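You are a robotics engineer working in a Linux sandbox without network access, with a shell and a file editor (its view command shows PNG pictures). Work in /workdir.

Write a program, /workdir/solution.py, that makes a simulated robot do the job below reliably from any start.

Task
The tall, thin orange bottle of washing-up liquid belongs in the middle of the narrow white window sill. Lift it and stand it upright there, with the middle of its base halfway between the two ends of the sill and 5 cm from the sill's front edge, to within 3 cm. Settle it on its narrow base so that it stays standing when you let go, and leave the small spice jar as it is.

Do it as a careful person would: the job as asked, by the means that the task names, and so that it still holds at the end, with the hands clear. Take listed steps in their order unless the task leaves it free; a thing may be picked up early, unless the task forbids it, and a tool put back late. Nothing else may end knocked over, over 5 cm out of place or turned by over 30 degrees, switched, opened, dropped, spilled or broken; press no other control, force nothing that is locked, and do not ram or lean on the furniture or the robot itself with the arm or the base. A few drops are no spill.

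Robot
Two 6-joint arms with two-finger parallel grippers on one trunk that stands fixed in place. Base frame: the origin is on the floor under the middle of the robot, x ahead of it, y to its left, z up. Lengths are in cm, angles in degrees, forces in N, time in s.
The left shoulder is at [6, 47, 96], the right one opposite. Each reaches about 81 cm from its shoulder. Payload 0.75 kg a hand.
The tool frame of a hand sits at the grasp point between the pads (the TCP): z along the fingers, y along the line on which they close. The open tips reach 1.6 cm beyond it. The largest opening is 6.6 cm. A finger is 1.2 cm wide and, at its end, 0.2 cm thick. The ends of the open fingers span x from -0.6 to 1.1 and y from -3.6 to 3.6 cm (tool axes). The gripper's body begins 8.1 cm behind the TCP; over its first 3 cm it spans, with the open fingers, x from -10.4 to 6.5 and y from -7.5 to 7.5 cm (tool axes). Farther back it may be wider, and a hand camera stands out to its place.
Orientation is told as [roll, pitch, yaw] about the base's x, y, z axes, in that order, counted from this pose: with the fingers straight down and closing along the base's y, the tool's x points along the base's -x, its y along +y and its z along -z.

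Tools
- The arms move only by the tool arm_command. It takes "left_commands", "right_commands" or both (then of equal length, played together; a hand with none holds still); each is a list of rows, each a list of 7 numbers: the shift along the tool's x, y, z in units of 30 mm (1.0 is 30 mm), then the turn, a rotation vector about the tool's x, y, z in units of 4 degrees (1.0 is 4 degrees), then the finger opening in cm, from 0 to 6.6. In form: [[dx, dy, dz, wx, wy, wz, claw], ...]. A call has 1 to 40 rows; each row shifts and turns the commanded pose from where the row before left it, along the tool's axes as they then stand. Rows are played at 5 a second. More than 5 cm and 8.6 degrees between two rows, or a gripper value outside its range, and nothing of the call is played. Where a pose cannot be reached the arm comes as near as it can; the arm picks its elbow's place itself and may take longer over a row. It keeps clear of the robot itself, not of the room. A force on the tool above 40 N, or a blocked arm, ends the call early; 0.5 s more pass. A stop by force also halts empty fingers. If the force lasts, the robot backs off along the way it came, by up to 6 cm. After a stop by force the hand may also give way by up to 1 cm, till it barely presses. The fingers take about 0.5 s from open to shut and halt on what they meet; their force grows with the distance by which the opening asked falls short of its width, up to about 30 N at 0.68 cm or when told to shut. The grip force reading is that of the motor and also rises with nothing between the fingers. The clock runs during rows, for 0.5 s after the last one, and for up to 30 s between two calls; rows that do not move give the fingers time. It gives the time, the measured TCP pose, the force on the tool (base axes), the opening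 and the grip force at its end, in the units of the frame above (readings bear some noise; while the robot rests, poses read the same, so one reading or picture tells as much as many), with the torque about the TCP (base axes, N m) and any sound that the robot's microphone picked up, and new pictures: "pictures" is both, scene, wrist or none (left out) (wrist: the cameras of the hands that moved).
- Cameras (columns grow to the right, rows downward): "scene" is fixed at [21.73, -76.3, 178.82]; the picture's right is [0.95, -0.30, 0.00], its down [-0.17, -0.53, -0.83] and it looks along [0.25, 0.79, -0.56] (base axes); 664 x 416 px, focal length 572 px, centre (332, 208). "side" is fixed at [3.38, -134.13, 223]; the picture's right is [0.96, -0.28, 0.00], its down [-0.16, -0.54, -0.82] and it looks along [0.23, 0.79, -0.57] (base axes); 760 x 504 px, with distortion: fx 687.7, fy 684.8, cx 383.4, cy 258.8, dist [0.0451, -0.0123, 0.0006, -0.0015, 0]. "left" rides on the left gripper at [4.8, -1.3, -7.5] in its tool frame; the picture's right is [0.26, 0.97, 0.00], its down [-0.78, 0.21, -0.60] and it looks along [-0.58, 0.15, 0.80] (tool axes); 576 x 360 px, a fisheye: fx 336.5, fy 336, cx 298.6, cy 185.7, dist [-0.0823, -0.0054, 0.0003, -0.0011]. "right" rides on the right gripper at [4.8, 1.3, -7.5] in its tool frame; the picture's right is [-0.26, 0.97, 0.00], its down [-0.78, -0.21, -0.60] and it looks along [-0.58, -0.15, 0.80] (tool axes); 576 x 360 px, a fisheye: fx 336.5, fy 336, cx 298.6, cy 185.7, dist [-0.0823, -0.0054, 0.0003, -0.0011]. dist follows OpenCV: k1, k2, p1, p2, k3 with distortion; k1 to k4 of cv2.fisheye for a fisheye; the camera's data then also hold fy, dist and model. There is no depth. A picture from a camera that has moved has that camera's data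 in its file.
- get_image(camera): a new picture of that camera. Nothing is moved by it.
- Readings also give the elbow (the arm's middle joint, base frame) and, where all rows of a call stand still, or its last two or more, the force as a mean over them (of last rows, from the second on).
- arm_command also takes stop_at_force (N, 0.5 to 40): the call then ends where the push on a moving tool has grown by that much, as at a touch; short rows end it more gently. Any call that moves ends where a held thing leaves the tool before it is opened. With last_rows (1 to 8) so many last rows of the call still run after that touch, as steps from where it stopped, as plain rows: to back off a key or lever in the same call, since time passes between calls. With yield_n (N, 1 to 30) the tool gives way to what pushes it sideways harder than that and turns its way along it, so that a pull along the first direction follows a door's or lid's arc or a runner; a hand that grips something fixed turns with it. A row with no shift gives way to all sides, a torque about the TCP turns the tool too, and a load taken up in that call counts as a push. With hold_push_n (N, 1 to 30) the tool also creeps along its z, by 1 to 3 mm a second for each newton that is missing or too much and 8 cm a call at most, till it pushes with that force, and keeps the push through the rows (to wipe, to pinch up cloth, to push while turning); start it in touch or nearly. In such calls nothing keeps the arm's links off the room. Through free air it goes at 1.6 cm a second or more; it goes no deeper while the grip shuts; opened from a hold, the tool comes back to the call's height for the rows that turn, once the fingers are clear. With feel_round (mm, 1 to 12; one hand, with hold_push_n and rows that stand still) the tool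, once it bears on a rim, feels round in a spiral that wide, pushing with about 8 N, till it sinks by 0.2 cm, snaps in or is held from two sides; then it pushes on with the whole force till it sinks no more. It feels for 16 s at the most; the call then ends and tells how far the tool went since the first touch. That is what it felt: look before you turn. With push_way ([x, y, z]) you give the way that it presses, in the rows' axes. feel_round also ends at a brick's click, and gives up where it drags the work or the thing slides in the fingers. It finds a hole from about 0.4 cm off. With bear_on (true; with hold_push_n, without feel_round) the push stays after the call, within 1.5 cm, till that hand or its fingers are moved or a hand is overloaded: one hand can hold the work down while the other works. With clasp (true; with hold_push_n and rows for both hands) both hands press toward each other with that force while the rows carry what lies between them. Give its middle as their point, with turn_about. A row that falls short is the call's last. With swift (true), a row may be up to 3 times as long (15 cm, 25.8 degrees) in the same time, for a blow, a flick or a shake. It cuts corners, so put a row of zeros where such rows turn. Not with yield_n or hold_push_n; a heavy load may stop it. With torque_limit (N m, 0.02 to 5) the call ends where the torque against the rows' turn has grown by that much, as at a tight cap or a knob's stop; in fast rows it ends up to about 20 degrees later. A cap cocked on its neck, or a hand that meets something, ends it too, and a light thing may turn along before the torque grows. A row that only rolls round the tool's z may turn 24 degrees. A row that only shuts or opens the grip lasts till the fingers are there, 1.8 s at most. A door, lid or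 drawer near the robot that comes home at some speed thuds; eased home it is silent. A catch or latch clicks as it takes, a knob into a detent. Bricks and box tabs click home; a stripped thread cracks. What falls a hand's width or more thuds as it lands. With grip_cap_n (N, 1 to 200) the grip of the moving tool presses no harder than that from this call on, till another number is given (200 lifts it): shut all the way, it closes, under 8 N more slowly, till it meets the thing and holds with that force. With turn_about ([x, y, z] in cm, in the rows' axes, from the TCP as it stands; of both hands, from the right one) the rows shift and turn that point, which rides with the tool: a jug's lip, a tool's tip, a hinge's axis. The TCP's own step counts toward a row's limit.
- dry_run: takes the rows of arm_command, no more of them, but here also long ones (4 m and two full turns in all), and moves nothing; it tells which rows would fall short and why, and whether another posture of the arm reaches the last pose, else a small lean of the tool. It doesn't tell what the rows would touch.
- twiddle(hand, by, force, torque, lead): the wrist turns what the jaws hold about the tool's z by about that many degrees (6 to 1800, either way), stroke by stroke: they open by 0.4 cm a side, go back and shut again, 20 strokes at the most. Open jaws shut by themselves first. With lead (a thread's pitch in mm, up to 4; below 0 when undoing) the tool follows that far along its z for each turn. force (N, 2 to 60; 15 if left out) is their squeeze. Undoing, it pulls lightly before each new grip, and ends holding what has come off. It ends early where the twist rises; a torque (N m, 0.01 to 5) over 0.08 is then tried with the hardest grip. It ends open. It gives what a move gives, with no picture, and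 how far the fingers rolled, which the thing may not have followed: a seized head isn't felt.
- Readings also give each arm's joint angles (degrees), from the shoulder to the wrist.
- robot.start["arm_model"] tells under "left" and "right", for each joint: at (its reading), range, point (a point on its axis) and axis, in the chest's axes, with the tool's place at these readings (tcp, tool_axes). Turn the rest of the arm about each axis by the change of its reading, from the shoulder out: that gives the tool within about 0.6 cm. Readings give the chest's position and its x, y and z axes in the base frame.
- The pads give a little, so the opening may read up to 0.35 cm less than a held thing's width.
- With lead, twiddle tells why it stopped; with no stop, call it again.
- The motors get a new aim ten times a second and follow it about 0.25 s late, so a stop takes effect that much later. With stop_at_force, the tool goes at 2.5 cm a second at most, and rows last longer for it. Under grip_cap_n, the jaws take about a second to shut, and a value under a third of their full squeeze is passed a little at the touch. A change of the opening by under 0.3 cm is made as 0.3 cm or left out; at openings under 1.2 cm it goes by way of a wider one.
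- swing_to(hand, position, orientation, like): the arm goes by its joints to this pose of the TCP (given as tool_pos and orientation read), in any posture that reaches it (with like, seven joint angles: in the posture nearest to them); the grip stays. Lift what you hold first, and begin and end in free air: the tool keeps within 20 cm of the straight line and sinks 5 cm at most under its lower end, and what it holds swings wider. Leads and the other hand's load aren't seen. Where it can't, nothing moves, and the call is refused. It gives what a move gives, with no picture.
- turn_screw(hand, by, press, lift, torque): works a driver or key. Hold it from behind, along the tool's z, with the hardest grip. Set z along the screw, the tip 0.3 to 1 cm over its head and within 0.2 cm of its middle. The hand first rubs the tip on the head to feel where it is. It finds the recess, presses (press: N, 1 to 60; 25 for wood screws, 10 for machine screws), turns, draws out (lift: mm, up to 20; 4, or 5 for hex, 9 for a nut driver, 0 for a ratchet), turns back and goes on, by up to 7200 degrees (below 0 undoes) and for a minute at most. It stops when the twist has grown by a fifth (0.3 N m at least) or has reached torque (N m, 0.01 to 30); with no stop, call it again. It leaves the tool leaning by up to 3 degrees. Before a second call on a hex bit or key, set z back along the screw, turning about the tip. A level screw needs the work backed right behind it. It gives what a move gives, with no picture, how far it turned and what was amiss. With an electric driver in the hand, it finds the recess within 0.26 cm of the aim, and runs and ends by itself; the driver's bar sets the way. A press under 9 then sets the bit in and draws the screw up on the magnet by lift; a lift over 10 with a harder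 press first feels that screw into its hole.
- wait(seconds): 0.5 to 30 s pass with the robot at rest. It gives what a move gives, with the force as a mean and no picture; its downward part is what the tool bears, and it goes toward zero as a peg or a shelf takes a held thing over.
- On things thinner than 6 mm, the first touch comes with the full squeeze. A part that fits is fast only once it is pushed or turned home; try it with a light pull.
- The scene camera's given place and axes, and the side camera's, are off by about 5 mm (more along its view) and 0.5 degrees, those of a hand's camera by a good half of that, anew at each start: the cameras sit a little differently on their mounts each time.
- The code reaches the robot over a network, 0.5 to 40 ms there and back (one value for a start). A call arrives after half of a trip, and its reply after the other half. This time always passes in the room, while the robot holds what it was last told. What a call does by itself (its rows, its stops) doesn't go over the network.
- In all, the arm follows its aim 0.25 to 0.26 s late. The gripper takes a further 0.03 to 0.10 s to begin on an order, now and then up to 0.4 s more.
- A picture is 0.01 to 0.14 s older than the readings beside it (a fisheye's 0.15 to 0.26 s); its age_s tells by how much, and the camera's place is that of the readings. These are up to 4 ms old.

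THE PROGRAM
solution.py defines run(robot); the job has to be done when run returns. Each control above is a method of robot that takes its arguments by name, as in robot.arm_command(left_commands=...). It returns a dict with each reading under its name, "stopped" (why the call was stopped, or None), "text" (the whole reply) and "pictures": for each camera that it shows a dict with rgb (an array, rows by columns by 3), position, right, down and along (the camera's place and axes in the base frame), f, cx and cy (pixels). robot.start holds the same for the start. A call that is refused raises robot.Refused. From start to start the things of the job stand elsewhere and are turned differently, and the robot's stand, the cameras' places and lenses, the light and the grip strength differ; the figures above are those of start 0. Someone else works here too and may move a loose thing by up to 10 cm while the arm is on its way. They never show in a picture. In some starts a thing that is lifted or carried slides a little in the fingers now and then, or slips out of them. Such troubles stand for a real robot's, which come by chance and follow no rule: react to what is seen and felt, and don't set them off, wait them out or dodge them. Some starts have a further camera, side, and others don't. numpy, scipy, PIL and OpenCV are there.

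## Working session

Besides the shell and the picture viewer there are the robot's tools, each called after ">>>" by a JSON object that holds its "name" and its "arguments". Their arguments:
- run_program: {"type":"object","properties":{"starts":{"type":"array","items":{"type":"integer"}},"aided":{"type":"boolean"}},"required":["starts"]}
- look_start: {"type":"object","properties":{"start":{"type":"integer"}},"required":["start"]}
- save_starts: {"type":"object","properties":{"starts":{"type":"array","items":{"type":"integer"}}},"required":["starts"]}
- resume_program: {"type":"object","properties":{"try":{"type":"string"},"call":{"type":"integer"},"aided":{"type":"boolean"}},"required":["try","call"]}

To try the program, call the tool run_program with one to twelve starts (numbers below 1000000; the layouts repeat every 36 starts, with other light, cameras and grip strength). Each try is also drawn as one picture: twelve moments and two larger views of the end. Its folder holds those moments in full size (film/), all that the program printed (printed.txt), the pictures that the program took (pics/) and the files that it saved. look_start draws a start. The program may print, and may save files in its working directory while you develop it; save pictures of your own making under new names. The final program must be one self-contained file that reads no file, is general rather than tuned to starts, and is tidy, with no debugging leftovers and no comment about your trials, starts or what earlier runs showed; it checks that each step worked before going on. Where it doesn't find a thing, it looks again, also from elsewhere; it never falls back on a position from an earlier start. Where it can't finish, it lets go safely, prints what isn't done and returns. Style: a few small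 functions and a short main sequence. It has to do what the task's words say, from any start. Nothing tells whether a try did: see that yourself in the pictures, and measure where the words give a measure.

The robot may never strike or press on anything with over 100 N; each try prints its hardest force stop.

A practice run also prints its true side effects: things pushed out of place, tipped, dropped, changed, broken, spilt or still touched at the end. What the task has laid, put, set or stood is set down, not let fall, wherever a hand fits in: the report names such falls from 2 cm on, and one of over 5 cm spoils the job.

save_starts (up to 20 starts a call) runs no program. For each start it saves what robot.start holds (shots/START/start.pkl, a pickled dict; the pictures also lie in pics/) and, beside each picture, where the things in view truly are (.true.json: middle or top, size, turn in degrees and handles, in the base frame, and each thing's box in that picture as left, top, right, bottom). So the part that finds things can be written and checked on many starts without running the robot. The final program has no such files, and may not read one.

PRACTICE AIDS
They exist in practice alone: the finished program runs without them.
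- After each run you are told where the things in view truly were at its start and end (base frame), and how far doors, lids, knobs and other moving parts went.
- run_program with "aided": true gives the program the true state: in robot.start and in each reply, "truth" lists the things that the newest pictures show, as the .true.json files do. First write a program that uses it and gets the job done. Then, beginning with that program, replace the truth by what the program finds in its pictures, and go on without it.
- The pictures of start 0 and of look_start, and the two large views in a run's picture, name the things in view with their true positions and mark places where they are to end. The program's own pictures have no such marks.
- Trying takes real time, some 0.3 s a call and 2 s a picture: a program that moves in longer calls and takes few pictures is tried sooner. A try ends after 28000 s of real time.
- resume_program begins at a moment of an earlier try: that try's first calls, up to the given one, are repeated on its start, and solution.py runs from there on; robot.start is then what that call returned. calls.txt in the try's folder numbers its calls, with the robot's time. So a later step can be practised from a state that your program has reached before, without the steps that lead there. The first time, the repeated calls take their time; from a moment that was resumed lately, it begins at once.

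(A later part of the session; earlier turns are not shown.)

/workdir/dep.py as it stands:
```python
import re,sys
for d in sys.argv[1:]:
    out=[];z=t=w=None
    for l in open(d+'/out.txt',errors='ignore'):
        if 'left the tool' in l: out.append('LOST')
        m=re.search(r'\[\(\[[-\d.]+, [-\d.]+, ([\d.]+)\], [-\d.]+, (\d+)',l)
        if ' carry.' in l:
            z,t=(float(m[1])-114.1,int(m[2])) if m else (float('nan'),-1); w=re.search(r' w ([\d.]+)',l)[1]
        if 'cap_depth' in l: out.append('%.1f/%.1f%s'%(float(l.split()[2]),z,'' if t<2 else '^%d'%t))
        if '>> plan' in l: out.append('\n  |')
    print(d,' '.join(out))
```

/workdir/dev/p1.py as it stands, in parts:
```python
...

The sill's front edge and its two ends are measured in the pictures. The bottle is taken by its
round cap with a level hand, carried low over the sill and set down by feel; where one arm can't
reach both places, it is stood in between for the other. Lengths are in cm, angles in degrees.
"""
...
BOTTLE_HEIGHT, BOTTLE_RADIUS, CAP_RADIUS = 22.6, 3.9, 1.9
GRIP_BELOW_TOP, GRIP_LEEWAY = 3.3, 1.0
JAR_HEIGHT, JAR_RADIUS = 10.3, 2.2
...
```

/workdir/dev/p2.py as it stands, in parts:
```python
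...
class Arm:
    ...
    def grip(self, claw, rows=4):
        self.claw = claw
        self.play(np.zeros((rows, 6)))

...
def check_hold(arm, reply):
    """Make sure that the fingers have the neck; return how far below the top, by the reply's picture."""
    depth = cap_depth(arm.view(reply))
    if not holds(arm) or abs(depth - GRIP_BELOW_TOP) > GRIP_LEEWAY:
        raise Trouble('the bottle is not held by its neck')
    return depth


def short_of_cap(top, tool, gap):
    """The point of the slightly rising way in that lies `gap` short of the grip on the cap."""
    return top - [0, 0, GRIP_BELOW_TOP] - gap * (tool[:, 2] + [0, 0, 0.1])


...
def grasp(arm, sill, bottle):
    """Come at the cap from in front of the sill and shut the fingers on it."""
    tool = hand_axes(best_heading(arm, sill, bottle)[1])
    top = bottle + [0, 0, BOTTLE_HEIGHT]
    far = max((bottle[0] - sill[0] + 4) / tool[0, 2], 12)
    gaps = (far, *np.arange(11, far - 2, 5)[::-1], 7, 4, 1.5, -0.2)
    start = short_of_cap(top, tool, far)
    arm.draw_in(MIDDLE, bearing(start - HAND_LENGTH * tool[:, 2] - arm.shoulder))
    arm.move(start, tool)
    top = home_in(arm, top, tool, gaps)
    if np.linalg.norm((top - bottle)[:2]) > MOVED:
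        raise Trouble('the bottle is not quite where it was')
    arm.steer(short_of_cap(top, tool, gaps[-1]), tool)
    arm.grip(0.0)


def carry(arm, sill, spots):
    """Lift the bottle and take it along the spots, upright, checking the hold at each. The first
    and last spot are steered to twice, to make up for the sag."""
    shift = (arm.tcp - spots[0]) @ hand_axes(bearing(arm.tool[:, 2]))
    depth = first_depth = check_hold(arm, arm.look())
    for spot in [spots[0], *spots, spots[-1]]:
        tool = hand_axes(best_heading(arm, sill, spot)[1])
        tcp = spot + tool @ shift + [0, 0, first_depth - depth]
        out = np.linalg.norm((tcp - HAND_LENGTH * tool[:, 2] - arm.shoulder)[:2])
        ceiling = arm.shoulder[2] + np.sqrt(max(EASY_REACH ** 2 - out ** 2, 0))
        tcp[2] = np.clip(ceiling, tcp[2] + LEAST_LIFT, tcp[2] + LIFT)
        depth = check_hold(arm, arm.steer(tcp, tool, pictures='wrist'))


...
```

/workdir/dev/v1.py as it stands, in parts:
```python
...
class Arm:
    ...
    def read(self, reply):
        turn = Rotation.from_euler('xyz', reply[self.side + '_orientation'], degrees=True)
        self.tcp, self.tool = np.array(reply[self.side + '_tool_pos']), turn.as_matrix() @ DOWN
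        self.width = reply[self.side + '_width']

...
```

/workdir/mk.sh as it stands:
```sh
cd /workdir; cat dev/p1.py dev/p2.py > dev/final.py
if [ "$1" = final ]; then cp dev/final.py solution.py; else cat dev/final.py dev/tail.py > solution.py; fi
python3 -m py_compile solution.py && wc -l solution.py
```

>>> {"name": "run_program", "arguments": {"starts": [0,5,6,7,11,24,30,31,256,413,697,959], "aided": true}}

```text
start 0: the program ran to its end; ended at 201 s after 167 calls; force stops 0; side effects: none; picture: runs/022_start0/film.png
truly, at the start (base frame, cm): washing-up liquid middle [58.4, 21.5, 114.1], turned -11.0 degrees; fourth window sill top [55.0, -25.0, 103.0], turned -90.0 degrees; lid middle [53.0, 32.9, 112.4], turned 90.0 degrees; spice jar middle [53.0, 32.9, 108.0], turned 90.0 degrees; lid middle [58.4, 21.5, 124.4], turned -11.0 degrees; second window handle middle [57.9, -29.4, 142.7], turned to 0.0 degrees (shut 0.0, open 90.0)
truly, at the end (base frame, cm): washing-up liquid middle [54.7, -24.8, 114.1], turned -62.0 degrees; fourth window sill top [55.0, -25.0, 103.0], turned -90.0 degrees; lid middle [54.7, -24.8, 124.4], turned -62.0 degrees; lid middle [53.0, 32.9, 112.4], turned 90.0 degrees; spice jar middle [53.0, 32.9, 108.0], turned 90.0 degrees; second window handle middle [57.9, -29.4, 142.7], turned to 0.0 degrees (shut 0.0, open 90.0)
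truly, parts that move: second window handle turns from 0 (shut) to 90 (open) degrees: 0 at the start, 0 to 0 on the way, 0 at the end
Done: the bottle stands 0.5 cm from its place.

start 5: the program ran to its end; ended at 186 s after 145 calls; force stops 0; side effects: none; picture: runs/022_start5/film.png
truly, at the start (base frame, cm): washing-up liquid middle [42.3, 43.6, 114.1], turned -150.0 degrees; fourth window sill top [45.0, -10.0, 103.0], turned -90.0 degrees; lid middle [42.7, 52.9, 112.4], turned 90.0 degrees; lid middle [42.3, 43.6, 124.4], turned -150.0 degrees; spice jar middle [42.7, 52.9, 108.0], turned 90.0 degrees
truly, at the end (base frame, cm): washing-up liquid middle [44.0, -9.7, 114.1], turned 146.0 degrees; fourth window sill top [45.0, -10.0, 103.0], turned -90.0 degrees; lid middle [42.7, 52.9, 112.4], turned 90.0 degrees; lid middle [44.0, -9.7, 124.4], turned 146.0 degrees; spice jar middle [42.7, 52.9, 108.0], turned 90.0 degrees; second window handle middle [47.9, -14.4, 142.7], turned to 0.0 degrees (shut 0.0, open 90.0)
truly, parts that move: second window handle turns from 0 (shut) to 90 (open) degrees: 0 at the start, 0 to 0 on the way, 0 at the end
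Starting over: the bottle is not held by its neck.
Done: the bottle stands 0.3 cm from its place.

start 6: the program ran to its end; ended at 182 s after 144 calls; force stops 0; side effects: none; picture: runs/022_start6/film.png
truly, at the start (base frame, cm): washing-up liquid middle [45.5, 16.1, 114.1], turned -112.0 degrees; fourth window sill top [40.0, -10.0, 103.0], turned -90.0 degrees; lid middle [43.2, 35.0, 112.4], turned 90.0 degrees; spice jar middle [43.2, 35.0, 108.0], turned 90.0 degrees; lid middle [45.5, 16.1, 124.4], turned -112.0 degrees; second window handle middle [42.9, -14.4, 142.7], turned to 0.0 degrees (shut 0.0, open 90.0)
truly, at the end (base frame, cm): washing-up liquid middle [38.0, -10.2, 114.1], turned -143.0 degrees; fourth window sill top [40.0, -10.0, 103.0], turned -90.0 degrees; lid middle [43.2, 35.0, 112.4], turned 90.0 degrees; lid middle [38.0, -10.2, 124.4], turned -143.0 degrees; spice jar middle [43.2, 35.0, 108.0], turned 90.0 degrees; second window handle middle [42.9, -14.4, 142.7], turned to 0.0 degrees (shut 0.0, open 90.0)
truly, parts that move: second window handle turns from 0 (shut) to 90 (open) degrees: 0 at the start, 0 to 0 on the way, 0 at the end
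Starting over: the bottle is not held by its neck.
Done: the bottle stands 0.6 cm from its place.

start 7: the program ran to its end; ended at 123 s after 99 calls; force stops 0; side effects: none; picture: runs/022_start7/film.png
truly, at the start (base frame, cm): washing-up liquid middle [47.1, 23.4, 114.1], turned -93.0 degrees; fourth window sill top [45.0, -10.0, 103.0], turned -90.0 degrees; lid middle [43.0, 46.4, 112.4], turned 90.0 degrees; spice jar middle [43.0, 46.4, 108.0], turned 90.0 degrees; lid middle [47.1, 23.4, 124.4], turned -93.0 degrees
truly, at the end (base frame, cm): washing-up liquid middle [44.6, -9.6, 114.1], turned -133.0 degrees; fourth window sill top [45.0, -10.0, 103.0], turned -90.0 degrees; lid middle [43.0, 46.4, 112.4], turned 90.0 degrees; spice jar middle [43.0, 46.4, 108.0], turned 90.0 degrees; lid middle [44.6, -9.6, 124.4], turned -133.0 degrees; second window handle middle [47.9, -14.4, 142.7], turned to 0.0 degrees (shut 0.0, open 90.0)
truly, parts that move: second window handle turns from 0 (shut) to 90 (open) degrees: 0 at the start, 0 to 0 on the way, 0 at the end
Done: the bottle stands 0.6 cm from its place.

start 11: the program ran to its end; ended at 123 s after 94 calls; force stops 0; side effects: none; picture: runs/022_start11/film.png
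truly, at the start (base frame, cm): washing-up liquid middle [42.8, 10.1, 114.1], turned 60.0 degrees; fourth window sill top [40.0, -10.0, 103.0], turned -90.0 degrees; lid middle [38.0, 23.1, 112.4], turned 90.0 degrees; spice jar middle [38.0, 23.1, 108.0], turned 90.0 degrees; lid middle [42.8, 10.1, 124.4], turned 60.0 degrees; second window handle middle [42.9, -14.4, 142.7], turned to 0.0 degrees (shut 0.0, open 90.0)
truly, at the end (base frame, cm): washing-up liquid middle [39.1, -11.0, 114.1], turned 34.0 degrees; fourth window sill top [40.0, -10.0, 103.0], turned -90.0 degrees; lid middle [38.0, 23.1, 112.4], turned 90.0 degrees; spice jar middle [38.0, 23.1, 108.0], turned 90.0 degrees; lid middle [39.1, -11.0, 124.4], turned 34.0 degrees; second window handle middle [42.9, -14.4, 142.7], turned to 0.0 degrees (shut 0.0, open 90.0)
truly, parts that move: second window handle turns from 0 (shut) to 90 (open) degrees: 0 at the start, 0 to 0 on the way, 0 at the end
Done: the bottle stands 0.5 cm from its place.

start 24: the program ran to its end; ended at 180 s after 149 calls; force stops 0; side effects: none; picture: runs/022_start24/film.png
truly, at the start (base frame, cm): washing-up liquid middle [48.5, 8.7, 114.1], turned 103.0 degrees; fourth window sill top [50.0, -20.0, 103.0], turned -90.0 degrees; lid middle [48.0, 39.1, 112.4], turned 90.0 degrees; spice jar middle [48.0, 39.1, 108.0], turned 90.0 degrees; second window handle middle [52.9, -24.4, 142.7], turned to 0.0 degrees (shut 0.0, open 90.0); lid middle [48.5, 8.7, 124.4], turned 103.0 degrees
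truly, at the end (base frame, cm): washing-up liquid middle [49.8, -20.7, 114.1], turned 85.0 degrees; fourth window sill top [50.0, -20.0, 103.0], turned -90.0 degrees; lid middle [49.8, -20.7, 124.4], turned 85.0 degrees; lid middle [48.0, 39.1, 112.4], turned 90.0 degrees; spice jar middle [48.0, 39.1, 108.0], turned 90.0 degrees; second window handle middle [52.9, -24.4, 142.7], turned to 0.0 degrees (shut 0.0, open 90.0)
truly, parts that move: second window handle turns from 0 (shut) to 90 (open) degrees: 0 at the start, 0 to 0 on the way, 0 at the end
Done: the bottle stands 1.1 cm from its place.

start 30: the program ran to its end; ended at 221 s after 175 calls; force stops 0; side effects: none; picture: runs/022_start30/film.png
truly, at the start (base frame, cm): washing-up liquid middle [44.0, 5.8, 114.1], turned -160.0 degrees; fourth window sill top [45.0, -15.0, 103.0], turned -90.0 degrees; lid middle [43.0, 35.3, 112.4], turned 90.0 degrees; spice jar middle [43.0, 35.3, 108.0], turned 90.0 degrees; second window handle middle [47.9, -19.4, 142.7], turned to 0.0 degrees (shut 0.0, open 90.0); lid middle [44.0, 5.8, 124.4], turned -160.0 degrees
truly, at the end (base frame, cm): washing-up liquid middle [44.7, -14.8, 114.1], turned -171.0 degrees; fourth window sill top [45.0, -15.0, 103.0], turned -90.0 degrees; lid middle [43.0, 35.3, 112.4], turned 90.0 degrees; spice jar middle [43.0, 35.3, 108.0], turned 90.0 degrees; lid middle [44.7, -14.8, 124.4], turned -171.0 degrees; second window handle middle [47.9, -19.4, 142.7], turned to 0.0 degrees (shut 0.0, open 90.0)
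truly, parts that move: second window handle turns from 0 (shut) to 90 (open) degrees: 0 at the start, 0 to 0 on the way, 0 at the end
Starting over: the right arm was stopped: stopped in row 2 (right hand): the held thing left the tool; the commanded pose is now the measured one.
Starting over: the bottle is not held by its neck.
Done: the bottle stands 0.6 cm from its place.

start 31: the program ran to its end; ended at 178 s after 141 calls; force stops 0; side effects: none; picture: runs/022_start31/film.png
truly, at the start (base frame, cm): washing-up liquid middle [42.5, 19.9, 114.1], turned 8.0 degrees; fourth window sill top [40.0, -5.0, 103.0], turned -90.0 degrees; lid middle [38.0, 33.4, 112.4], turned 90.0 degrees; spice jar middle [38.0, 33.4, 108.0], turned 90.0 degrees; lid middle [42.5, 19.9, 124.4], turned 8.0 degrees
truly, at the end (base frame, cm): washing-up liquid middle [39.3, -5.4, 114.1], turned -10.0 degrees; fourth window sill top [40.0, -5.0, 103.0], turned -90.0 degrees; lid middle [38.0, 33.4, 112.4], turned 90.0 degrees; spice jar middle [38.0, 33.4, 108.0], turned 90.0 degrees; lid middle [39.3, -5.4, 124.4], turned -10.0 degrees; second window handle middle [42.9, -9.4, 142.7], turned to 0.0 degrees (shut 0.0, open 90.0)
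truly, parts that move: second window handle turns from 0 (shut) to 90 (open) degrees: 0 at the start, 0 to 0 on the way, 0 at the end
Starting over: the bottle is not held by its neck.
Done: the bottle stands 0.5 cm from its place.

start 256: the program ran to its end; ended at 137 s after 105 calls; force stops 0; side effects: none; picture: runs/022_start256/film.png
truly, at the start (base frame, cm): washing-up liquid middle [41.7, 32.7, 114.1], turned -149.0 degrees; fourth window sill top [40.0, -10.0, 103.0], turned -90.0 degrees; lid middle [38.0, 42.5, 112.4], turned 90.0 degrees; spice jar middle [38.0, 42.5, 108.0], turned 90.0 degrees; lid middle [41.7, 32.7, 124.4], turned -148.0 degrees; second window handle middle [42.9, -14.4, 142.7], turned to 0.0 degrees (shut 0.0, open 90.0)
truly, at the end (base frame, cm): washing-up liquid middle [39.5, -9.8, 114.1], turned 169.0 degrees; fourth window sill top [40.0, -10.0, 103.0], turned -90.0 degrees; lid middle [38.0, 42.5, 112.4], turned 90.0 degrees; spice jar middle [38.0, 42.5, 108.0], turned 90.0 degrees; lid middle [39.5, -9.8, 124.5], turned 169.0 degrees; second window handle middle [42.9, -14.4, 142.7], turned to 0.0 degrees (shut 0.0, open 90.0)
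truly, parts that move: second window handle turns from 0 (shut) to 90 (open) degrees: 0 at the start, 0 to 0 on the way, 0 at the end
Done: the bottle stands 0.5 cm from its place.

start 413: the program ran to its end; ended at 244 s after 200 calls; force stops 0; side effects: none; picture: runs/022_start413/film.png
truly, at the start (base frame, cm): washing-up liquid middle [40.0, 26.1, 114.1], turned 31.0 degrees; fourth window sill top [40.0, -15.0, 103.0], turned -90.0 degrees; lid middle [38.0, 34.9, 112.4], turned 90.0 degrees; spice jar middle [38.0, 34.9, 108.0], turned 90.0 degrees; lid middle [40.0, 26.1, 124.4], turned 31.0 degrees; second window handle middle [42.9, -19.4, 142.7], turned to 0.0 degrees (shut 0.0, open 90.0)
truly, at the end (base frame, cm): washing-up liquid middle [38.8, -15.6, 114.1], turned -1.0 degrees; fourth window sill top [40.0, -15.0, 103.0], turned -90.0 degrees; lid middle [38.0, 34.9, 112.4], turned 90.0 degrees; lid middle [38.8, -15.6, 124.4], turned -1.0 degrees; spice jar middle [38.0, 34.9, 108.0], turned 90.0 degrees; second window handle middle [42.9, -19.4, 142.7], turned to 0.0 degrees (shut 0.0, open 90.0)
truly, parts that move: second window handle turns from 0 (shut) to 90 (open) degrees: 0 at the start, 0 to 0 on the way, 0 at the end
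Starting over: the bottle is not held by its neck.
Done: the bottle stands 0.4 cm from its place.

start 697: the program ran to its end; ended at 128 s after 104 calls; force stops 0; side effects: none; picture: runs/022_start697/film.png
truly, at the start (base frame, cm): washing-up liquid middle [42.1, 10.0, 114.1], turned -173.0 degrees; lid middle [38.0, 28.1, 112.4], turned 90.0 degrees; spice jar middle [38.0, 28.1, 108.0], turned 90.0 degrees; lid middle [42.1, 10.0, 124.4], turned -173.0 degrees; second window handle middle [42.9, -14.4, 142.7], turned to 0.0 degrees (shut 0.0, open 90.0)
truly, at the end (base frame, cm): washing-up liquid middle [39.9, -10.5, 114.1], turned 165.0 degrees; fourth window sill top [40.0, -10.0, 103.0], turned -90.0 degrees; lid middle [38.0, 28.1, 112.4], turned 90.0 degrees; spice jar middle [38.0, 28.1, 108.0], turned 90.0 degrees; lid middle [39.9, -10.5, 124.4], turned 165.0 degrees; second window handle middle [42.9, -14.4, 142.7], turned to 0.0 degrees (shut 0.0, open 90.0)
truly, parts that move: second window handle turns from 0 (shut) to 90 (open) degrees: 0 at the start, 0 to 0 on the way, 0 at the end
Done: the bottle stands 1.4 cm from its place.

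start 959: the program ran to its end; ended at 118 s after 96 calls; force stops 0; side effects: none; picture: runs/022_start959/film.png
truly, at the start (base frame, cm): washing-up liquid middle [48.2, 7.4, 114.1], turned 163.0 degrees; fourth window sill top [45.0, -5.0, 103.0], turned -90.0 degrees; lid middle [43.0, 27.0, 112.4], turned 90.0 degrees; spice jar middle [43.0, 27.0, 108.0], turned 90.0 degrees; lid middle [48.2, 7.4, 124.4], turned 163.0 degrees
truly, at the end (base frame, cm): washing-up liquid middle [43.9, -4.5, 114.1], turned 152.0 degrees; fourth window sill top [45.0, -5.0, 103.0], turned -90.0 degrees; lid middle [43.0, 27.0, 112.4], turned 90.0 degrees; spice jar middle [43.0, 27.0, 108.0], turned 90.0 degrees; lid middle [43.9, -4.5, 124.4], turned 152.0 degrees; second window handle middle [47.9, -9.4, 142.7], turned to 0.0 degrees (shut 0.0, open 90.0)
truly, parts that move: second window handle turns from 0 (shut) to 90 (open) degrees: 0 at the start, 0 to 0 on the way, 0 at the end
Done: the bottle stands 0.1 cm from its place.
```

```bash
cd /workdir && python3 dep.py runs/022_* | cut -c1-260; for s in 5 6 30 31 413; do echo == $s; grep -a -B2 -A14 "cap_depth -\?[01]\.\|cap_depth -999\|left the tool" runs/022_start$s/out.txt | grep -a "carry\.\|clear_hand.grip" | sed 's/; the commanded pose is now the measured one//; s/q \[[^]]*\]//' | cut -c1-200; done
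```

```text
runs/022_start0 
  | 3.3/0.1 3.2/1.8 3.3/2.6 3.3/2.4 3.3/2.3 3.3/3.2 3.4/3.0 3.2/3.2 3.3/4.3^2 3.2/2.8 3.3/3.1 3.2/3.0 3.3/2.8 3.4/2.7 3.3/2.7 3.3/2.8 3.3/2.6 
  | 3.0/0.1 3.1/0.4 3.1/1.4 3.1/1.6 3.1/1.8 3.1/0.7 3.1/3.2 3.1/3.3 3.0/3.2 3.0/3.5 3.0/3.4 3.0/3.3 3.0/3.2 3.0/3.6 3.0/3.1
runs/022_start11 
  | 3.1/0.1 2.8/1.1 2.7/2.1 2.7/2.2 2.8/3.0^2 2.8/2.7^2 2.7/2.6^2 2.7/4.1^3 2.8/2.8^2 2.7/2.6^2 2.7/2.7^2 2.7/2.7^2 2.7/2.7^2 2.7/2.5^2 2.7/1.5^2 2.7/1.6^2 2.7/1.8^2
runs/022_start24 
  | 3.3/0.1 2.6/1.1 2.7/2.4 2.6/2.6 2.7/2.9 2.6/2.6 2.7/2.4 2.7/2.5 2.7/2.3 2.7/2.4 
  | 3.2/0.1 2.7/1.1 2.7/2.0 2.7/1.6 2.7/2.8 2.7/2.8 2.7/3.1 2.8/3.1 2.8/2.5^2 2.8/2.8^2 2.8/2.7^2 2.8/2.7^2 2.8/2.7^2 2.8/2.6^2
runs/022_start256 
  | 3.3/0.1 3.3/2.1 3.4/2.8 3.4/3.0 3.4/3.1 3.3/3.1 3.2/3.1 3.2/3.1 3.3/3.2 3.2/3.0 3.3/3.2 3.3/3.1 3.3/3.2 3.3/3.0 3.2/3.2 3.2/3.2 3.2/3.1 3.3/3.2 3.3/3.1 3.3/3.1 3.2/3.1 3.3/3.2 3.3/3.3
runs/022_start30 
  | 3.2/0.1 3.2/1.3 3.2/1.4 3.2/1.5 3.2/3.0 3.2/3.3 LOST 
  | 3.3/0.1 3.4/2.1 3.3/0.1^2 0.8/0.1^2 
  | 3.2/0.1 3.2/1.9 3.3/2.6 3.3/2.2 3.3/2.1 3.3/3.0 3.3/3.2 3.3/3.0 3.3/3.3 3.3/3.1 3.3/2.9 3.3/2.7
runs/022_start31 
  | 3.3/0.1 1.9/0.4^2 
  | 3.2/0.1 3.3/2.3 3.2/2.7 3.3/2.9 3.3/2.9 3.3/3.2 3.3/3.2 3.2/3.2 3.2/3.0 3.3/3.1 3.3/3.1 3.3/2.9 3.2/2.9 3.3/2.8 3.2/3.2 3.3/3.0 3.4/2.9 3.3/2.9
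runs/022_start413 
  | 3.4/0.1 3.4/2.2^2 3.4/2.7 3.4/3.0 3.4/3.4 3.4/2.9 3.3/2.9 3.5/2.9 3.4/2.8^2 3.4/2.9 3.4/2.6^2 3.3/2.5^2 3.3/2.5^2 3.4/2.4^3 3.4/2.3^3 3.4/2.3^2 
  | 3.2/0.1 3.3/1.6 3.2/2.2 3.2/2.2 3.2/2.3 -0.8/0.2^6 
  | 3.0/0.1 3.1/1.6 3.1/2.3 3.1/2.2 3.1/2.7 3.1/3.2 3.1/3.2 3.1/3.1 3.1/3.2 3.0/3.3 3.1/2.8 3.1/2.9
runs/022_start5 
  | 3.4/0.1 1.3/0.1 
  | 3.2/0.1 3.3/2.4 3.3/2.7 3.3/2.9 3.2/3.0 3.2/3.1 3.2/2.9 3.2/2.9 3.2/2.9 3.2/2.9 3.2/2.9 3.2/3.0 3.2/2.9 3.3/3.0 3.3/3.0 3.2/2.7 3.2/2.9 3.2/2.9 3.2/2.8 3.3/2.8 3.3/2.8 3.2/2.4 3.2/1.5 3.2/1.4 3.3/1.7
runs/022_start6 
  | 3.4/0.1 2.7/1.1 2.7/2.2 2.6/2.2 -1.3/0.1^3 
  | 3.3/0.1 2.5/0.9 2.5/2.2 2.4/2.3^2 2.5/2.6^2 2.5/2.7^2 2.6/2.4^2 2.6/2.3^2 2.5/2.7^2 2.5/2.4^2 2.5/2.1 2.5/1.9 2.6/2.1^2 2.6/2.0^2 2.6/1.9 2.6/1.9 2.6/1.9^2 2.6/1.1 2.6/1.1
runs/022_start697 
  | 3.0/0.1 2.6/1.4^3 2.4/2.2^4 2.3/2.0^3 2.3/3.5^5 2.3/3.3^4 2.3/3.9^5 2.4/3.0^4 2.3/3.0^4 2.3/3.1^4 2.4/2.7^4 2.3/3.0^4 2.3/3.0^4 2.4/2.4^4 2.4/2.3^4 2.4/2.1^4
runs/022_start7 
  | 3.0/0.1 2.3/1.1 2.4/2.5 2.4/2.6 2.4/3.1 2.5/3.2 2.4/3.2 2.5/2.8 2.5/2.8 2.5/2.7 2.5/2.7 2.4/2.7 2.5/2.8 2.5/2.8 2.4/2.7 2.5/2.7 2.4/2.7 2.4/2.0 2.4/1.5 2.4/1.5
runs/022_start959 
  | 3.2/0.1 3.3/1.9 3.2/2.2 3.3/2.5 3.3/2.6 3.3/3.2 3.3/3.2 3.2/4.2 3.3/3.0 3.2/2.9 3.3/2.8 3.3/2.8 3.3/2.9 3.2/2.9
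== 5
56 carry.steer.move l t 75.8 tcp [ 42.7  43.6 125.5] sag -0.4 tilt 0.3 F 14 w 3.5 33   [([42.3, 43.6, 114.2], -151.0, 0)]
66 clear_hand.grip l t 87.2 tcp [ 42.4  43.7 125.5] sag 0.0 tilt 1.0 F 2 w 6.6 0   [([42.3, 43.5, 114.1], -151.0, 0)]
== 6
61 carry.steer.move l t 81.9 tcp [ 44.5  16.4 126.9] sag -1.3 tilt 0.9 F 17 w 3.53 33   [([44.4, 15.9, 114.2], -121.0, 3)]
71 clear_hand.grip l t 93.3 tcp [ 44.6  16.4 126.7] sag -0.1 tilt 0.5 F 8 w 6.59 0   [([44.8, 15.7, 114.1], -120.0, 0)]
== 30
60 carry.steer.move r t 79.8 tcp [ 45.    2.6 125.8] sag -3.8 tilt 0.3 F 30 w 3.42 26   [([44.1, 2.7, 117.4], -162.0, 0)]
61 carry.steer.move r t 81.5 tcp [ 44.7   0.  127.5] sag -1.9 tilt 1.9 F 9 w 0.0 22  stopped in row 2 (right hand): the held thing left the tool [([45.3, -0.6, 114.2], -164.0, 2)]
62 clear_hand.grip r t 83.7 tcp [ 44.7   0.1 127.4] sag -0.1 tilt 1.7 F 9 w 6.61 0   [([45.5, -0.1, 114.2], -164.0, 0)]
93 carry.steer.move r t 121.7 tcp [ 46.5  -0.3 125.1] sag -1.2 tilt 0.1 F 16 w 3.48 27   [([45.4, 0.2, 114.2], -161.0, 2)]
103 clear_hand.grip r t 134.5 tcp [ 46.4  -0.4 125.1] sag -0.0 tilt 0.3 F 3 w 6.61 0   [([45.3, 0.7, 114.1], -161.0, 0)]
== 31
56 carry.steer.move l t 76.7 tcp [ 43.7  19.7 124.7] sag -1.3 tilt 1.0 F 16 w 3.42 28   [([42.6, 19.5, 114.5], 8.0, 2)]
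66 clear_hand.grip l t 88.8 tcp [ 43.5  19.8 124.5] sag 0.0 tilt 0.8 F 0 w 6.6 0   [([43.3, 19.3, 114.1], 9.0, 0)]
== 413
121 carry.steer.move r t 152.3 tcp [ 38.4  -3.3 126.1] sag -2.3 tilt 0.9 F 13 w 3.69 26   [([39.2, -1.9, 114.3], 8.0, 6)]
131 clear_hand.grip r t 163.1 tcp [ 38.2  -3.5 126. ] sag -0.1 tilt 0.4 F 4 w 6.6 0   [([39.5, -0.9, 114.2], 9.0, 1)]
```

```bash
cd /workdir && python3 - <<'E'
p1=open('dev/p1.py').read(); p2=open('dev/p2.py').read()
def rep(a,b):
    global p1,p2
    assert p1.count(a)+p2.count(a)==1,a
    p1=p1.replace(a,b); p2=p2.replace(a,b)
rep("GRIP_BELOW_TOP, GRIP_LEEWAY = 3.3, 1.0","GRIP_BELOW_TOP, GRIP_LEEWAY = 3.3, 1.3")
rep('''The bottle is taken by its
round cap with a level hand, carried low over the sill and set down by feel; where one arm can't
reach both places, it is stood in between for the other. Lengths are in cm, angles in degrees.''',
'''The bottle is taken by its
neck with a level hand, carried low over the sill and set down by feel; where one arm can't reach
both places, it is stood in between for the other. Lengths are in cm, angles in degrees.''')
rep('''"""Make sure that the fingers have the neck; return how far below the top, by the reply's picture."""''',
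'''"""Make sure that the fingers have the neck, and return how far below the cap's top."""''')
rep('''that lies `gap` short of the grip on the cap."""''','''that lies `gap` short of the grip."""''')
rep('''"""Come at the cap from in front of the sill and shut the fingers on it."""''','''"""Come at the bottle from in front of the sill and shut the fingers just under its cap."""''')
rep('''    """Lift the bottle and take it along the spots, upright, checking the hold at each. The first
    and last spot are steered to twice, to make up for the sag."""''',
'''    """Lift the bottle and take it along the spots, upright, checking the hold at each. The hand
    rises by what the bottle slides, and steers twice to the first and last spot, as it sags."""''')
p1=p1.replace('short_of_cap','short_of_grip'); p2=p2.replace('short_of_cap','short_of_grip')
open('dev/p1.py','w').write(p1); open('dev/p2.py','w').write(p2)
E
sh mk.sh final; diff dev/good_018.py solution.py; md5sum solution.py; python3 -m pyflakes solution.py 2>&1 | head
```

```text
653 solution.py
4,5c4,5
< round cap with a level hand, carried low over the sill and set down by feel; where one arm can't
< reach both places, it is stood in between for the other. Lengths are in cm, angles in degrees.
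---
> neck with a level hand, carried low over the sill and set down by feel; where one arm can't reach
> both places, it is stood in between for the other. Lengths are in cm, angles in degrees.
22c22
< LONGEST_STEP = 4.0
---
> LONGEST_STEP = 3.0
27c27
< GRIP_BELOW_TOP, GRIP_LEEWAY = 2.1, 0.9
---
> GRIP_BELOW_TOP, GRIP_LEEWAY = 3.3, 1.3
531,533c531,536
< def holds_well(arm, reply):
<     """Whether the cap is held and the reply's picture shows it at the right depth in the fingers."""
<     return holds(arm) and abs(cap_depth(arm.view(reply)) - GRIP_BELOW_TOP) < GRIP_LEEWAY
---
> def check_hold(arm, reply):
>     """Make sure that the fingers have the neck, and return how far below the cap's top."""
>     depth = cap_depth(arm.view(reply))
>     if not holds(arm) or abs(depth - GRIP_BELOW_TOP) > GRIP_LEEWAY:
>         raise Trouble('the bottle is not held by its neck')
>     return depth
536,537c539,540
< def short_of_cap(top, tool, gap):
<     """The point of the slightly rising way in that lies `gap` short of the grip on the cap."""
---
> def short_of_grip(top, tool, gap):
>     """The point of the slightly rising way in that lies `gap` short of the grip."""
545c548
<         arm.steer(short_of_cap(top, tool, gap), tool)
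---
>         arm.steer(short_of_grip(top, tool, gap), tool)
557c560
<     """Come at the cap from in front of the sill and shut the fingers on it."""
---
>     """Come at the bottle from in front of the sill and shut the fingers just under its cap."""
562c565
<     start = short_of_cap(top, tool, far)
---
>     start = short_of_grip(top, tool, far)
568c571
<     arm.steer(short_of_cap(top, tool, gaps[-1]), tool)
---
>     arm.steer(short_of_grip(top, tool, gaps[-1]), tool)
570,571d572
<     if not holds_well(arm, arm.look()):
<         raise Trouble('the fingers missed the cap')
575,576c576,577
<     """Lift the bottle and take it along the spots, upright, checking the hold at each. The first
<     and last spot are steered to twice, to make up for the sag."""
---
>     """Lift the bottle and take it along the spots, upright, checking the hold at each. The hand
>     rises by what the bottle slides, and steers twice to the first and last spot, as it sags."""
577a579
>     depth = first_depth = check_hold(arm, arm.look())
580c582
<         tcp = spot + tool @ shift
---
>         tcp = spot + tool @ shift + [0, 0, first_depth - depth]
584,585c586
<         if not holds_well(arm, arm.steer(tcp, tool, pictures='wrist')):
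<             raise Trouble('the bottle has slid in the fingers')
---
>         depth = check_hold(arm, arm.steer(tcp, tool, pictures='wrist'))
cf018b0b6f9a45058b1fd181716ad833  solution.py
python3.13: No module named pyflakes
```

>>> {"name": "run_program", "arguments": {"starts": [1008,1045,1082,1119,1156,1193,1230,1267,1304,1341,1378,1415]}}

```text
start 1008: the program ran to its end; ended at 194 s after 159 calls; force stops 0; side effects: none; picture: runs/023_start1008/film.png
truly, at the start (base frame, cm): washing-up liquid middle [58.4, 21.5, 114.1], turned -11.0 degrees; fourth window sill top [55.0, -25.0, 103.0], turned -90.0 degrees; lid middle [53.0, 32.9, 112.4], turned 90.0 degrees; spice jar middle [53.0, 32.9, 108.0], turned 90.0 degrees; lid middle [58.4, 21.5, 124.4], turned -11.0 degrees; second window handle middle [57.9, -29.4, 142.7], turned to 0.0 degrees (shut 0.0, open 90.0)
truly, at the end (base frame, cm): washing-up liquid middle [54.1, -25.3, 114.1], turned -63.0 degrees; fourth window sill top [55.0, -25.0, 103.0], turned -90.0 degrees; lid middle [54.1, -25.3, 124.4], turned -63.0 degrees; lid middle [53.0, 32.9, 112.4], turned 90.0 degrees; spice jar middle [53.0, 32.9, 108.0], turned 90.0 degrees; second window handle middle [57.9, -29.4, 142.7], turned to 0.0 degrees (shut 0.0, open 90.0)
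truly, parts that move: second window handle turns from 0 (shut) to 90 (open) degrees: 0 at the start, 0 to 0 on the way, 0 at the end
Done: the bottle stands 0.6 cm from its place.

start 1045: the program ran to its end; ended at 135 s after 112 calls; force stops 0; side effects: none; picture: runs/023_start1045/film.png
truly, at the start (base frame, cm): washing-up liquid middle [42.2, 11.0, 114.1], turned 135.0 degrees; fourth window sill top [40.0, -15.0, 103.0], turned -90.0 degrees; lid middle [43.8, 30.0, 112.4], turned 90.0 degrees; spice jar middle [43.8, 30.0, 108.0], turned 90.0 degrees; lid middle [42.2, 11.0, 124.4], turned 135.0 degrees; second window handle middle [42.9, -19.4, 142.7], turned to 0.0 degrees (shut 0.0, open 90.0)
truly, at the end (base frame, cm): washing-up liquid middle [39.1, -14.9, 114.1], turned 103.0 degrees; fourth window sill top [40.0, -15.0, 103.0], turned -90.0 degrees; lid middle [39.1, -14.9, 124.4], turned 103.0 degrees; lid middle [43.8, 30.0, 112.4], turned 90.0 degrees; spice jar middle [43.8, 30.0, 108.0], turned 90.0 degrees; second window handle middle [42.9, -19.4, 142.7], turned to 0.0 degrees (shut 0.0, open 90.0)
truly, parts that move: second window handle turns from 0 (shut) to 90 (open) degrees: 0 at the start, 0 to 0 on the way, 0 at the end
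Done: the bottle stands 0.3 cm from its place.

start 1082: the program ran to its end; ended at 120 s after 93 calls; force stops 0; side effects: none; picture: runs/023_start1082/film.png
truly, at the start (base frame, cm): washing-up liquid middle [37.5, -3.4, 114.1], turned 164.0 degrees; lid middle [38.0, 22.4, 112.4], turned 90.0 degrees; spice jar middle [38.0, 22.4, 108.0], turned 90.0 degrees; second window handle middle [42.9, -19.4, 142.7], turned to 0.0 degrees (shut 0.0, open 90.0)
truly, at the end (base frame, cm): washing-up liquid middle [40.5, -15.6, 114.1], turned 154.0 degrees; fourth window sill top [40.0, -15.0, 103.0], turned -90.0 degrees; lid middle [38.0, 22.4, 112.4], turned 90.0 degrees; lid middle [40.5, -15.6, 124.4], turned 154.0 degrees; spice jar middle [38.0, 22.4, 108.0], turned 90.0 degrees; second window handle middle [42.9, -19.4, 142.7], turned to 0.0 degrees (shut 0.0, open 90.0)
truly, parts that move: second window handle turns from 0 (shut) to 90 (open) degrees: 0 at the start, 0 to 0 on the way, 0 at the end
Done: the bottle stands 0.5 cm from its place.

start 1119: the program ran to its end; ended at 115 s after 91 calls; force stops 0; side effects: none; picture: runs/023_start1119/film.png
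truly, at the start (base frame, cm): washing-up liquid middle [39.3, -14.4, 114.1], turned 6.0 degrees; fourth window sill top [40.0, -10.0, 103.0], turned -90.0 degrees; lid middle [38.0, 20.0, 112.4], turned 90.0 degrees; spice jar middle [38.0, 20.0, 108.0], turned 90.0 degrees; lid middle [39.3, -14.4, 124.4], turned 6.0 degrees; second window handle middle [42.9, -14.4, 142.7], turned to 0.0 degrees (shut 0.0, open 90.0)
truly, at the end (base frame, cm): washing-up liquid middle [38.9, -9.9, 114.1], turned 10.0 degrees; fourth window sill top [40.0, -10.0, 103.0], turned -90.0 degrees; lid middle [38.0, 20.0, 112.4], turned 90.0 degrees; spice jar middle [38.0, 20.0, 108.0], turned 90.0 degrees; lid middle [38.9, -9.9, 124.4], turned 10.0 degrees; second window handle middle [42.9, -14.4, 142.7], turned to 0.0 degrees (shut 0.0, open 90.0)
truly, parts that move: second window handle turns from 0 (shut) to 90 (open) degrees: 0 at the start, 0 to 0 on the way, 0 at the end
Done: the bottle stands 0.2 cm from its place.

start 1156: the program ran to its end; ended at 185 s after 151 calls; force stops 0; side effects: none; picture: runs/023_start1156/film.png
truly, at the start (base frame, cm): washing-up liquid middle [41.7, 32.7, 114.1], turned -149.0 degrees; fourth window sill top [40.0, -10.0, 103.0], turned -90.0 degrees; lid middle [38.0, 42.5, 112.4], turned 90.0 degrees; spice jar middle [38.0, 42.5, 108.0], turned 90.0 degrees; lid middle [41.7, 32.7, 124.4], turned -148.0 degrees; second window handle middle [42.9, -14.4, 142.7], turned to 0.0 degrees (shut 0.0, open 90.0)
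truly, at the end (base frame, cm): washing-up liquid middle [38.9, -10.2, 114.1], turned 169.0 degrees; fourth window sill top [40.0, -10.0, 103.0], turned -90.0 degrees; lid middle [38.0, 42.5, 112.4], turned 90.0 degrees; lid middle [38.9, -10.2, 124.4], turned 169.0 degrees; spice jar middle [38.0, 42.5, 108.0], turned 90.0 degrees; second window handle middle [42.9, -14.4, 142.7], turned to 0.0 degrees (shut 0.0, open 90.0)
truly, parts that move: second window handle turns from 0 (shut) to 90 (open) degrees: 0 at the start, 0 to 0 on the way, 0 at the end
Done: the bottle stands 0.5 cm from its place.

start 1193: the program ran to its end; ended at 198 s after 161 calls; force stops 0; side effects: none; picture: runs/023_start1193/film.png
truly, at the start (base frame, cm): washing-up liquid middle [42.3, 43.6, 114.1], turned -150.0 degrees; lid middle [42.7, 52.9, 112.4], turned 90.0 degrees; lid middle [42.3, 43.6, 124.4], turned -150.0 degrees; spice jar middle [42.7, 52.9, 108.0], turned 90.0 degrees
truly, at the end (base frame, cm): washing-up liquid middle [44.6, -10.0, 114.1], turned 160.0 degrees; fourth window sill top [45.0, -10.0, 103.0], turned -90.0 degrees; lid middle [42.7, 52.9, 112.4], turned 90.0 degrees; lid middle [44.6, -10.0, 124.4], turned 160.0 degrees; spice jar middle [42.7, 52.9, 108.0], turned 90.0 degrees; second window handle middle [47.9, -14.4, 142.7], turned to 0.0 degrees (shut 0.0, open 90.0)
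truly, parts that move: second window handle turns from 0 (shut) to 90 (open) degrees: 0 at the start, 0 to 0 on the way, 0 at the end
Done: the bottle stands 0.4 cm from its place.

start 1230: the program ran to its end; ended at 131 s after 106 calls; force stops 0; side effects: none; picture: runs/023_start1230/film.png
truly, at the start (base frame, cm): washing-up liquid middle [45.5, 16.1, 114.1], turned -112.0 degrees; fourth window sill top [40.0, -10.0, 103.0], turned -90.0 degrees; lid middle [43.2, 35.0, 112.4], turned 90.0 degrees; spice jar middle [43.2, 35.0, 108.0], turned 90.0 degrees; lid middle [45.5, 16.1, 124.4], turned -112.0 degrees; second window handle middle [42.9, -14.4, 142.7], turned to 0.0 degrees (shut 0.0, open 90.0)
truly, at the end (base frame, cm): washing-up liquid middle [39.2, -10.2, 114.1], turned -144.0 degrees; fourth window sill top [40.0, -10.0, 103.0], turned -90.0 degrees; lid middle [43.2, 35.0, 112.4], turned 90.0 degrees; lid middle [39.2, -10.2, 124.4], turned -144.0 degrees; spice jar middle [43.2, 35.0, 108.0], turned 90.0 degrees; second window handle middle [42.9, -14.4, 142.7], turned to 0.0 degrees (shut 0.0, open 90.0)
truly, parts that move: second window handle turns from 0 (shut) to 90 (open) degrees: 0 at the start, 0 to 0 on the way, 0 at the end
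Done: the bottle stands 0.1 cm from its place.

start 1267: the program ran to its end; ended at 185 s after 145 calls; force stops 0; side effects: none; picture: runs/023_start1267/film.png
truly, at the start (base frame, cm): washing-up liquid middle [47.1, 23.4, 114.1], turned -93.0 degrees; fourth window sill top [45.0, -10.0, 103.0], turned -90.0 degrees; lid middle [43.0, 46.4, 112.4], turned 90.0 degrees; spice jar middle [43.0, 46.4, 108.0], turned 90.0 degrees; lid middle [47.1, 23.4, 124.4], turned -93.0 degrees
truly, at the end (base frame, cm): washing-up liquid middle [44.7, -10.5, 114.1], turned -124.0 degrees; fourth window sill top [45.0, -10.0, 103.0], turned -90.0 degrees; lid middle [43.0, 46.4, 112.4], turned 90.0 degrees; spice jar middle [43.0, 46.4, 108.0], turned 90.0 degrees; lid middle [44.7, -10.5, 124.5], turned -124.0 degrees; second window handle middle [47.9, -14.4, 142.7], turned to 0.0 degrees (shut 0.0, open 90.0)
truly, parts that move: second window handle turns from 0 (shut) to 90 (open) degrees: 0 at the start, 0 to 0 on the way, 0 at the end
Starting over: the bottle is not held by its neck.
Done: the bottle stands 0.5 cm from its place.

start 1304: the program ran to its end; ended at 234 s after 193 calls; force stops 0; side effects: none; picture: runs/023_start1304/film.png
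truly, at the start (base frame, cm): washing-up liquid middle [57.5, 17.8, 114.1], turned 81.0 degrees; fourth window sill top [55.0, -5.0, 103.0], turned -90.0 degrees; lid middle [53.0, 48.0, 112.4], turned 90.0 degrees; spice jar middle [53.0, 48.0, 108.0], turned 90.0 degrees; lid middle [57.5, 17.8, 124.4], turned 82.0 degrees
truly, at the end (base frame, cm): washing-up liquid middle [53.4, -5.2, 114.1], turned 52.0 degrees; fourth window sill top [55.0, -5.0, 103.0], turned -90.0 degrees; lid middle [53.0, 48.0, 112.4], turned 90.0 degrees; spice jar middle [53.0, 48.0, 108.0], turned 90.0 degrees
truly, parts that move: second window handle turns from 0 (shut) to 90 (open) degrees: 0 at the start, 0 to 0 on the way, 0 at the end
Starting over: the bottle is not held by its neck.
Done: the bottle stands 0.4 cm from its place.

start 1341: the program ran to its end; ended at 127 s after 102 calls; force stops 0; side effects: none; picture: runs/023_start1341/film.png
truly, at the start (base frame, cm): washing-up liquid middle [44.3, 1.0, 114.1], turned -175.0 degrees; fourth window sill top [40.0, -10.0, 103.0], turned -90.0 degrees; lid middle [38.0, 20.0, 112.4], turned 90.0 degrees; spice jar middle [38.0, 20.0, 108.0], turned 90.0 degrees; second window handle middle [42.9, -14.4, 142.7], turned to 0.0 degrees (shut 0.0, open 90.0)
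truly, at the end (base frame, cm): washing-up liquid middle [39.2, -10.2, 114.1], turned -176.0 degrees; fourth window sill top [40.0, -10.0, 103.0], turned -90.0 degrees; lid middle [38.0, 20.0, 112.4], turned 90.0 degrees; spice jar middle [38.0, 20.0, 108.0], turned 90.0 degrees; lid middle [39.2, -10.2, 124.4], turned -176.0 degrees; second window handle middle [42.9, -14.4, 142.7], turned to 0.0 degrees (shut 0.0, open 90.0)
truly, parts that move: second window handle turns from 0 (shut) to 90 (open) degrees: 0 at the start, 0 to 0 on the way, 0 at the end
Done: the bottle stands 0.5 cm from its place.

start 1378: the program ran to its end; ended at 116 s after 89 calls; force stops 0; side effects: none; picture: runs/023_start1378/film.png
truly, at the start (base frame, cm): washing-up liquid middle [44.2, 11.2, 114.1], turned -93.0 degrees; fourth window sill top [45.0, -5.0, 103.0], turned -90.0 degrees; lid middle [43.0, 33.7, 112.4], turned 90.0 degrees; spice jar middle [43.0, 33.7, 108.0], turned 90.0 degrees; lid middle [44.2, 11.2, 124.4], turned -93.0 degrees
truly, at the end (base frame, cm): washing-up liquid middle [45.0, -4.5, 114.1], turned -103.0 degrees; fourth window sill top [45.0, -5.0, 103.0], turned -90.0 degrees; lid middle [43.0, 33.7, 112.4], turned 90.0 degrees; spice jar middle [43.0, 33.7, 108.0], turned 90.0 degrees; lid middle [45.0, -4.5, 124.4], turned -103.0 degrees
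truly, parts that move: second window handle turns from 0 (shut) to 90 (open) degrees: 0 at the start, 0 to 0 on the way, 0 at the end
Done: the bottle stands 0.7 cm from its place.

start 1415: the program ran to its end; ended at 121 s after 94 calls; force stops 0; side effects: none; picture: runs/023_start1415/film.png
truly, at the start (base frame, cm): washing-up liquid middle [42.8, 10.1, 114.1], turned 60.0 degrees; fourth window sill top [40.0, -10.0, 103.0], turned -90.0 degrees; spice jar middle [38.0, 23.1, 108.0], turned 90.0 degrees; lid middle [42.8, 10.1, 124.4], turned 60.0 degrees; second window handle middle [42.9, -14.4, 142.7], turned to 0.0 degrees (shut 0.0, open 90.0)
truly, at the end (base frame, cm): washing-up liquid middle [39.4, -10.5, 114.1], turned 36.0 degrees; fourth window sill top [40.0, -10.0, 103.0], turned -90.0 degrees; lid middle [38.0, 23.1, 112.4], turned 90.0 degrees; spice jar middle [38.0, 23.1, 108.0], turned 90.0 degrees; lid middle [39.4, -10.5, 124.4], turned 36.0 degrees; second window handle middle [42.9, -14.4, 142.7], turned to 0.0 degrees (shut 0.0, open 90.0)
truly, parts that move: second window handle turns from 0 (shut) to 90 (open) degrees: 0 at the start, 0 to 0 on the way, 0 at the end
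Done: the bottle stands 0.8 cm from its place.
```

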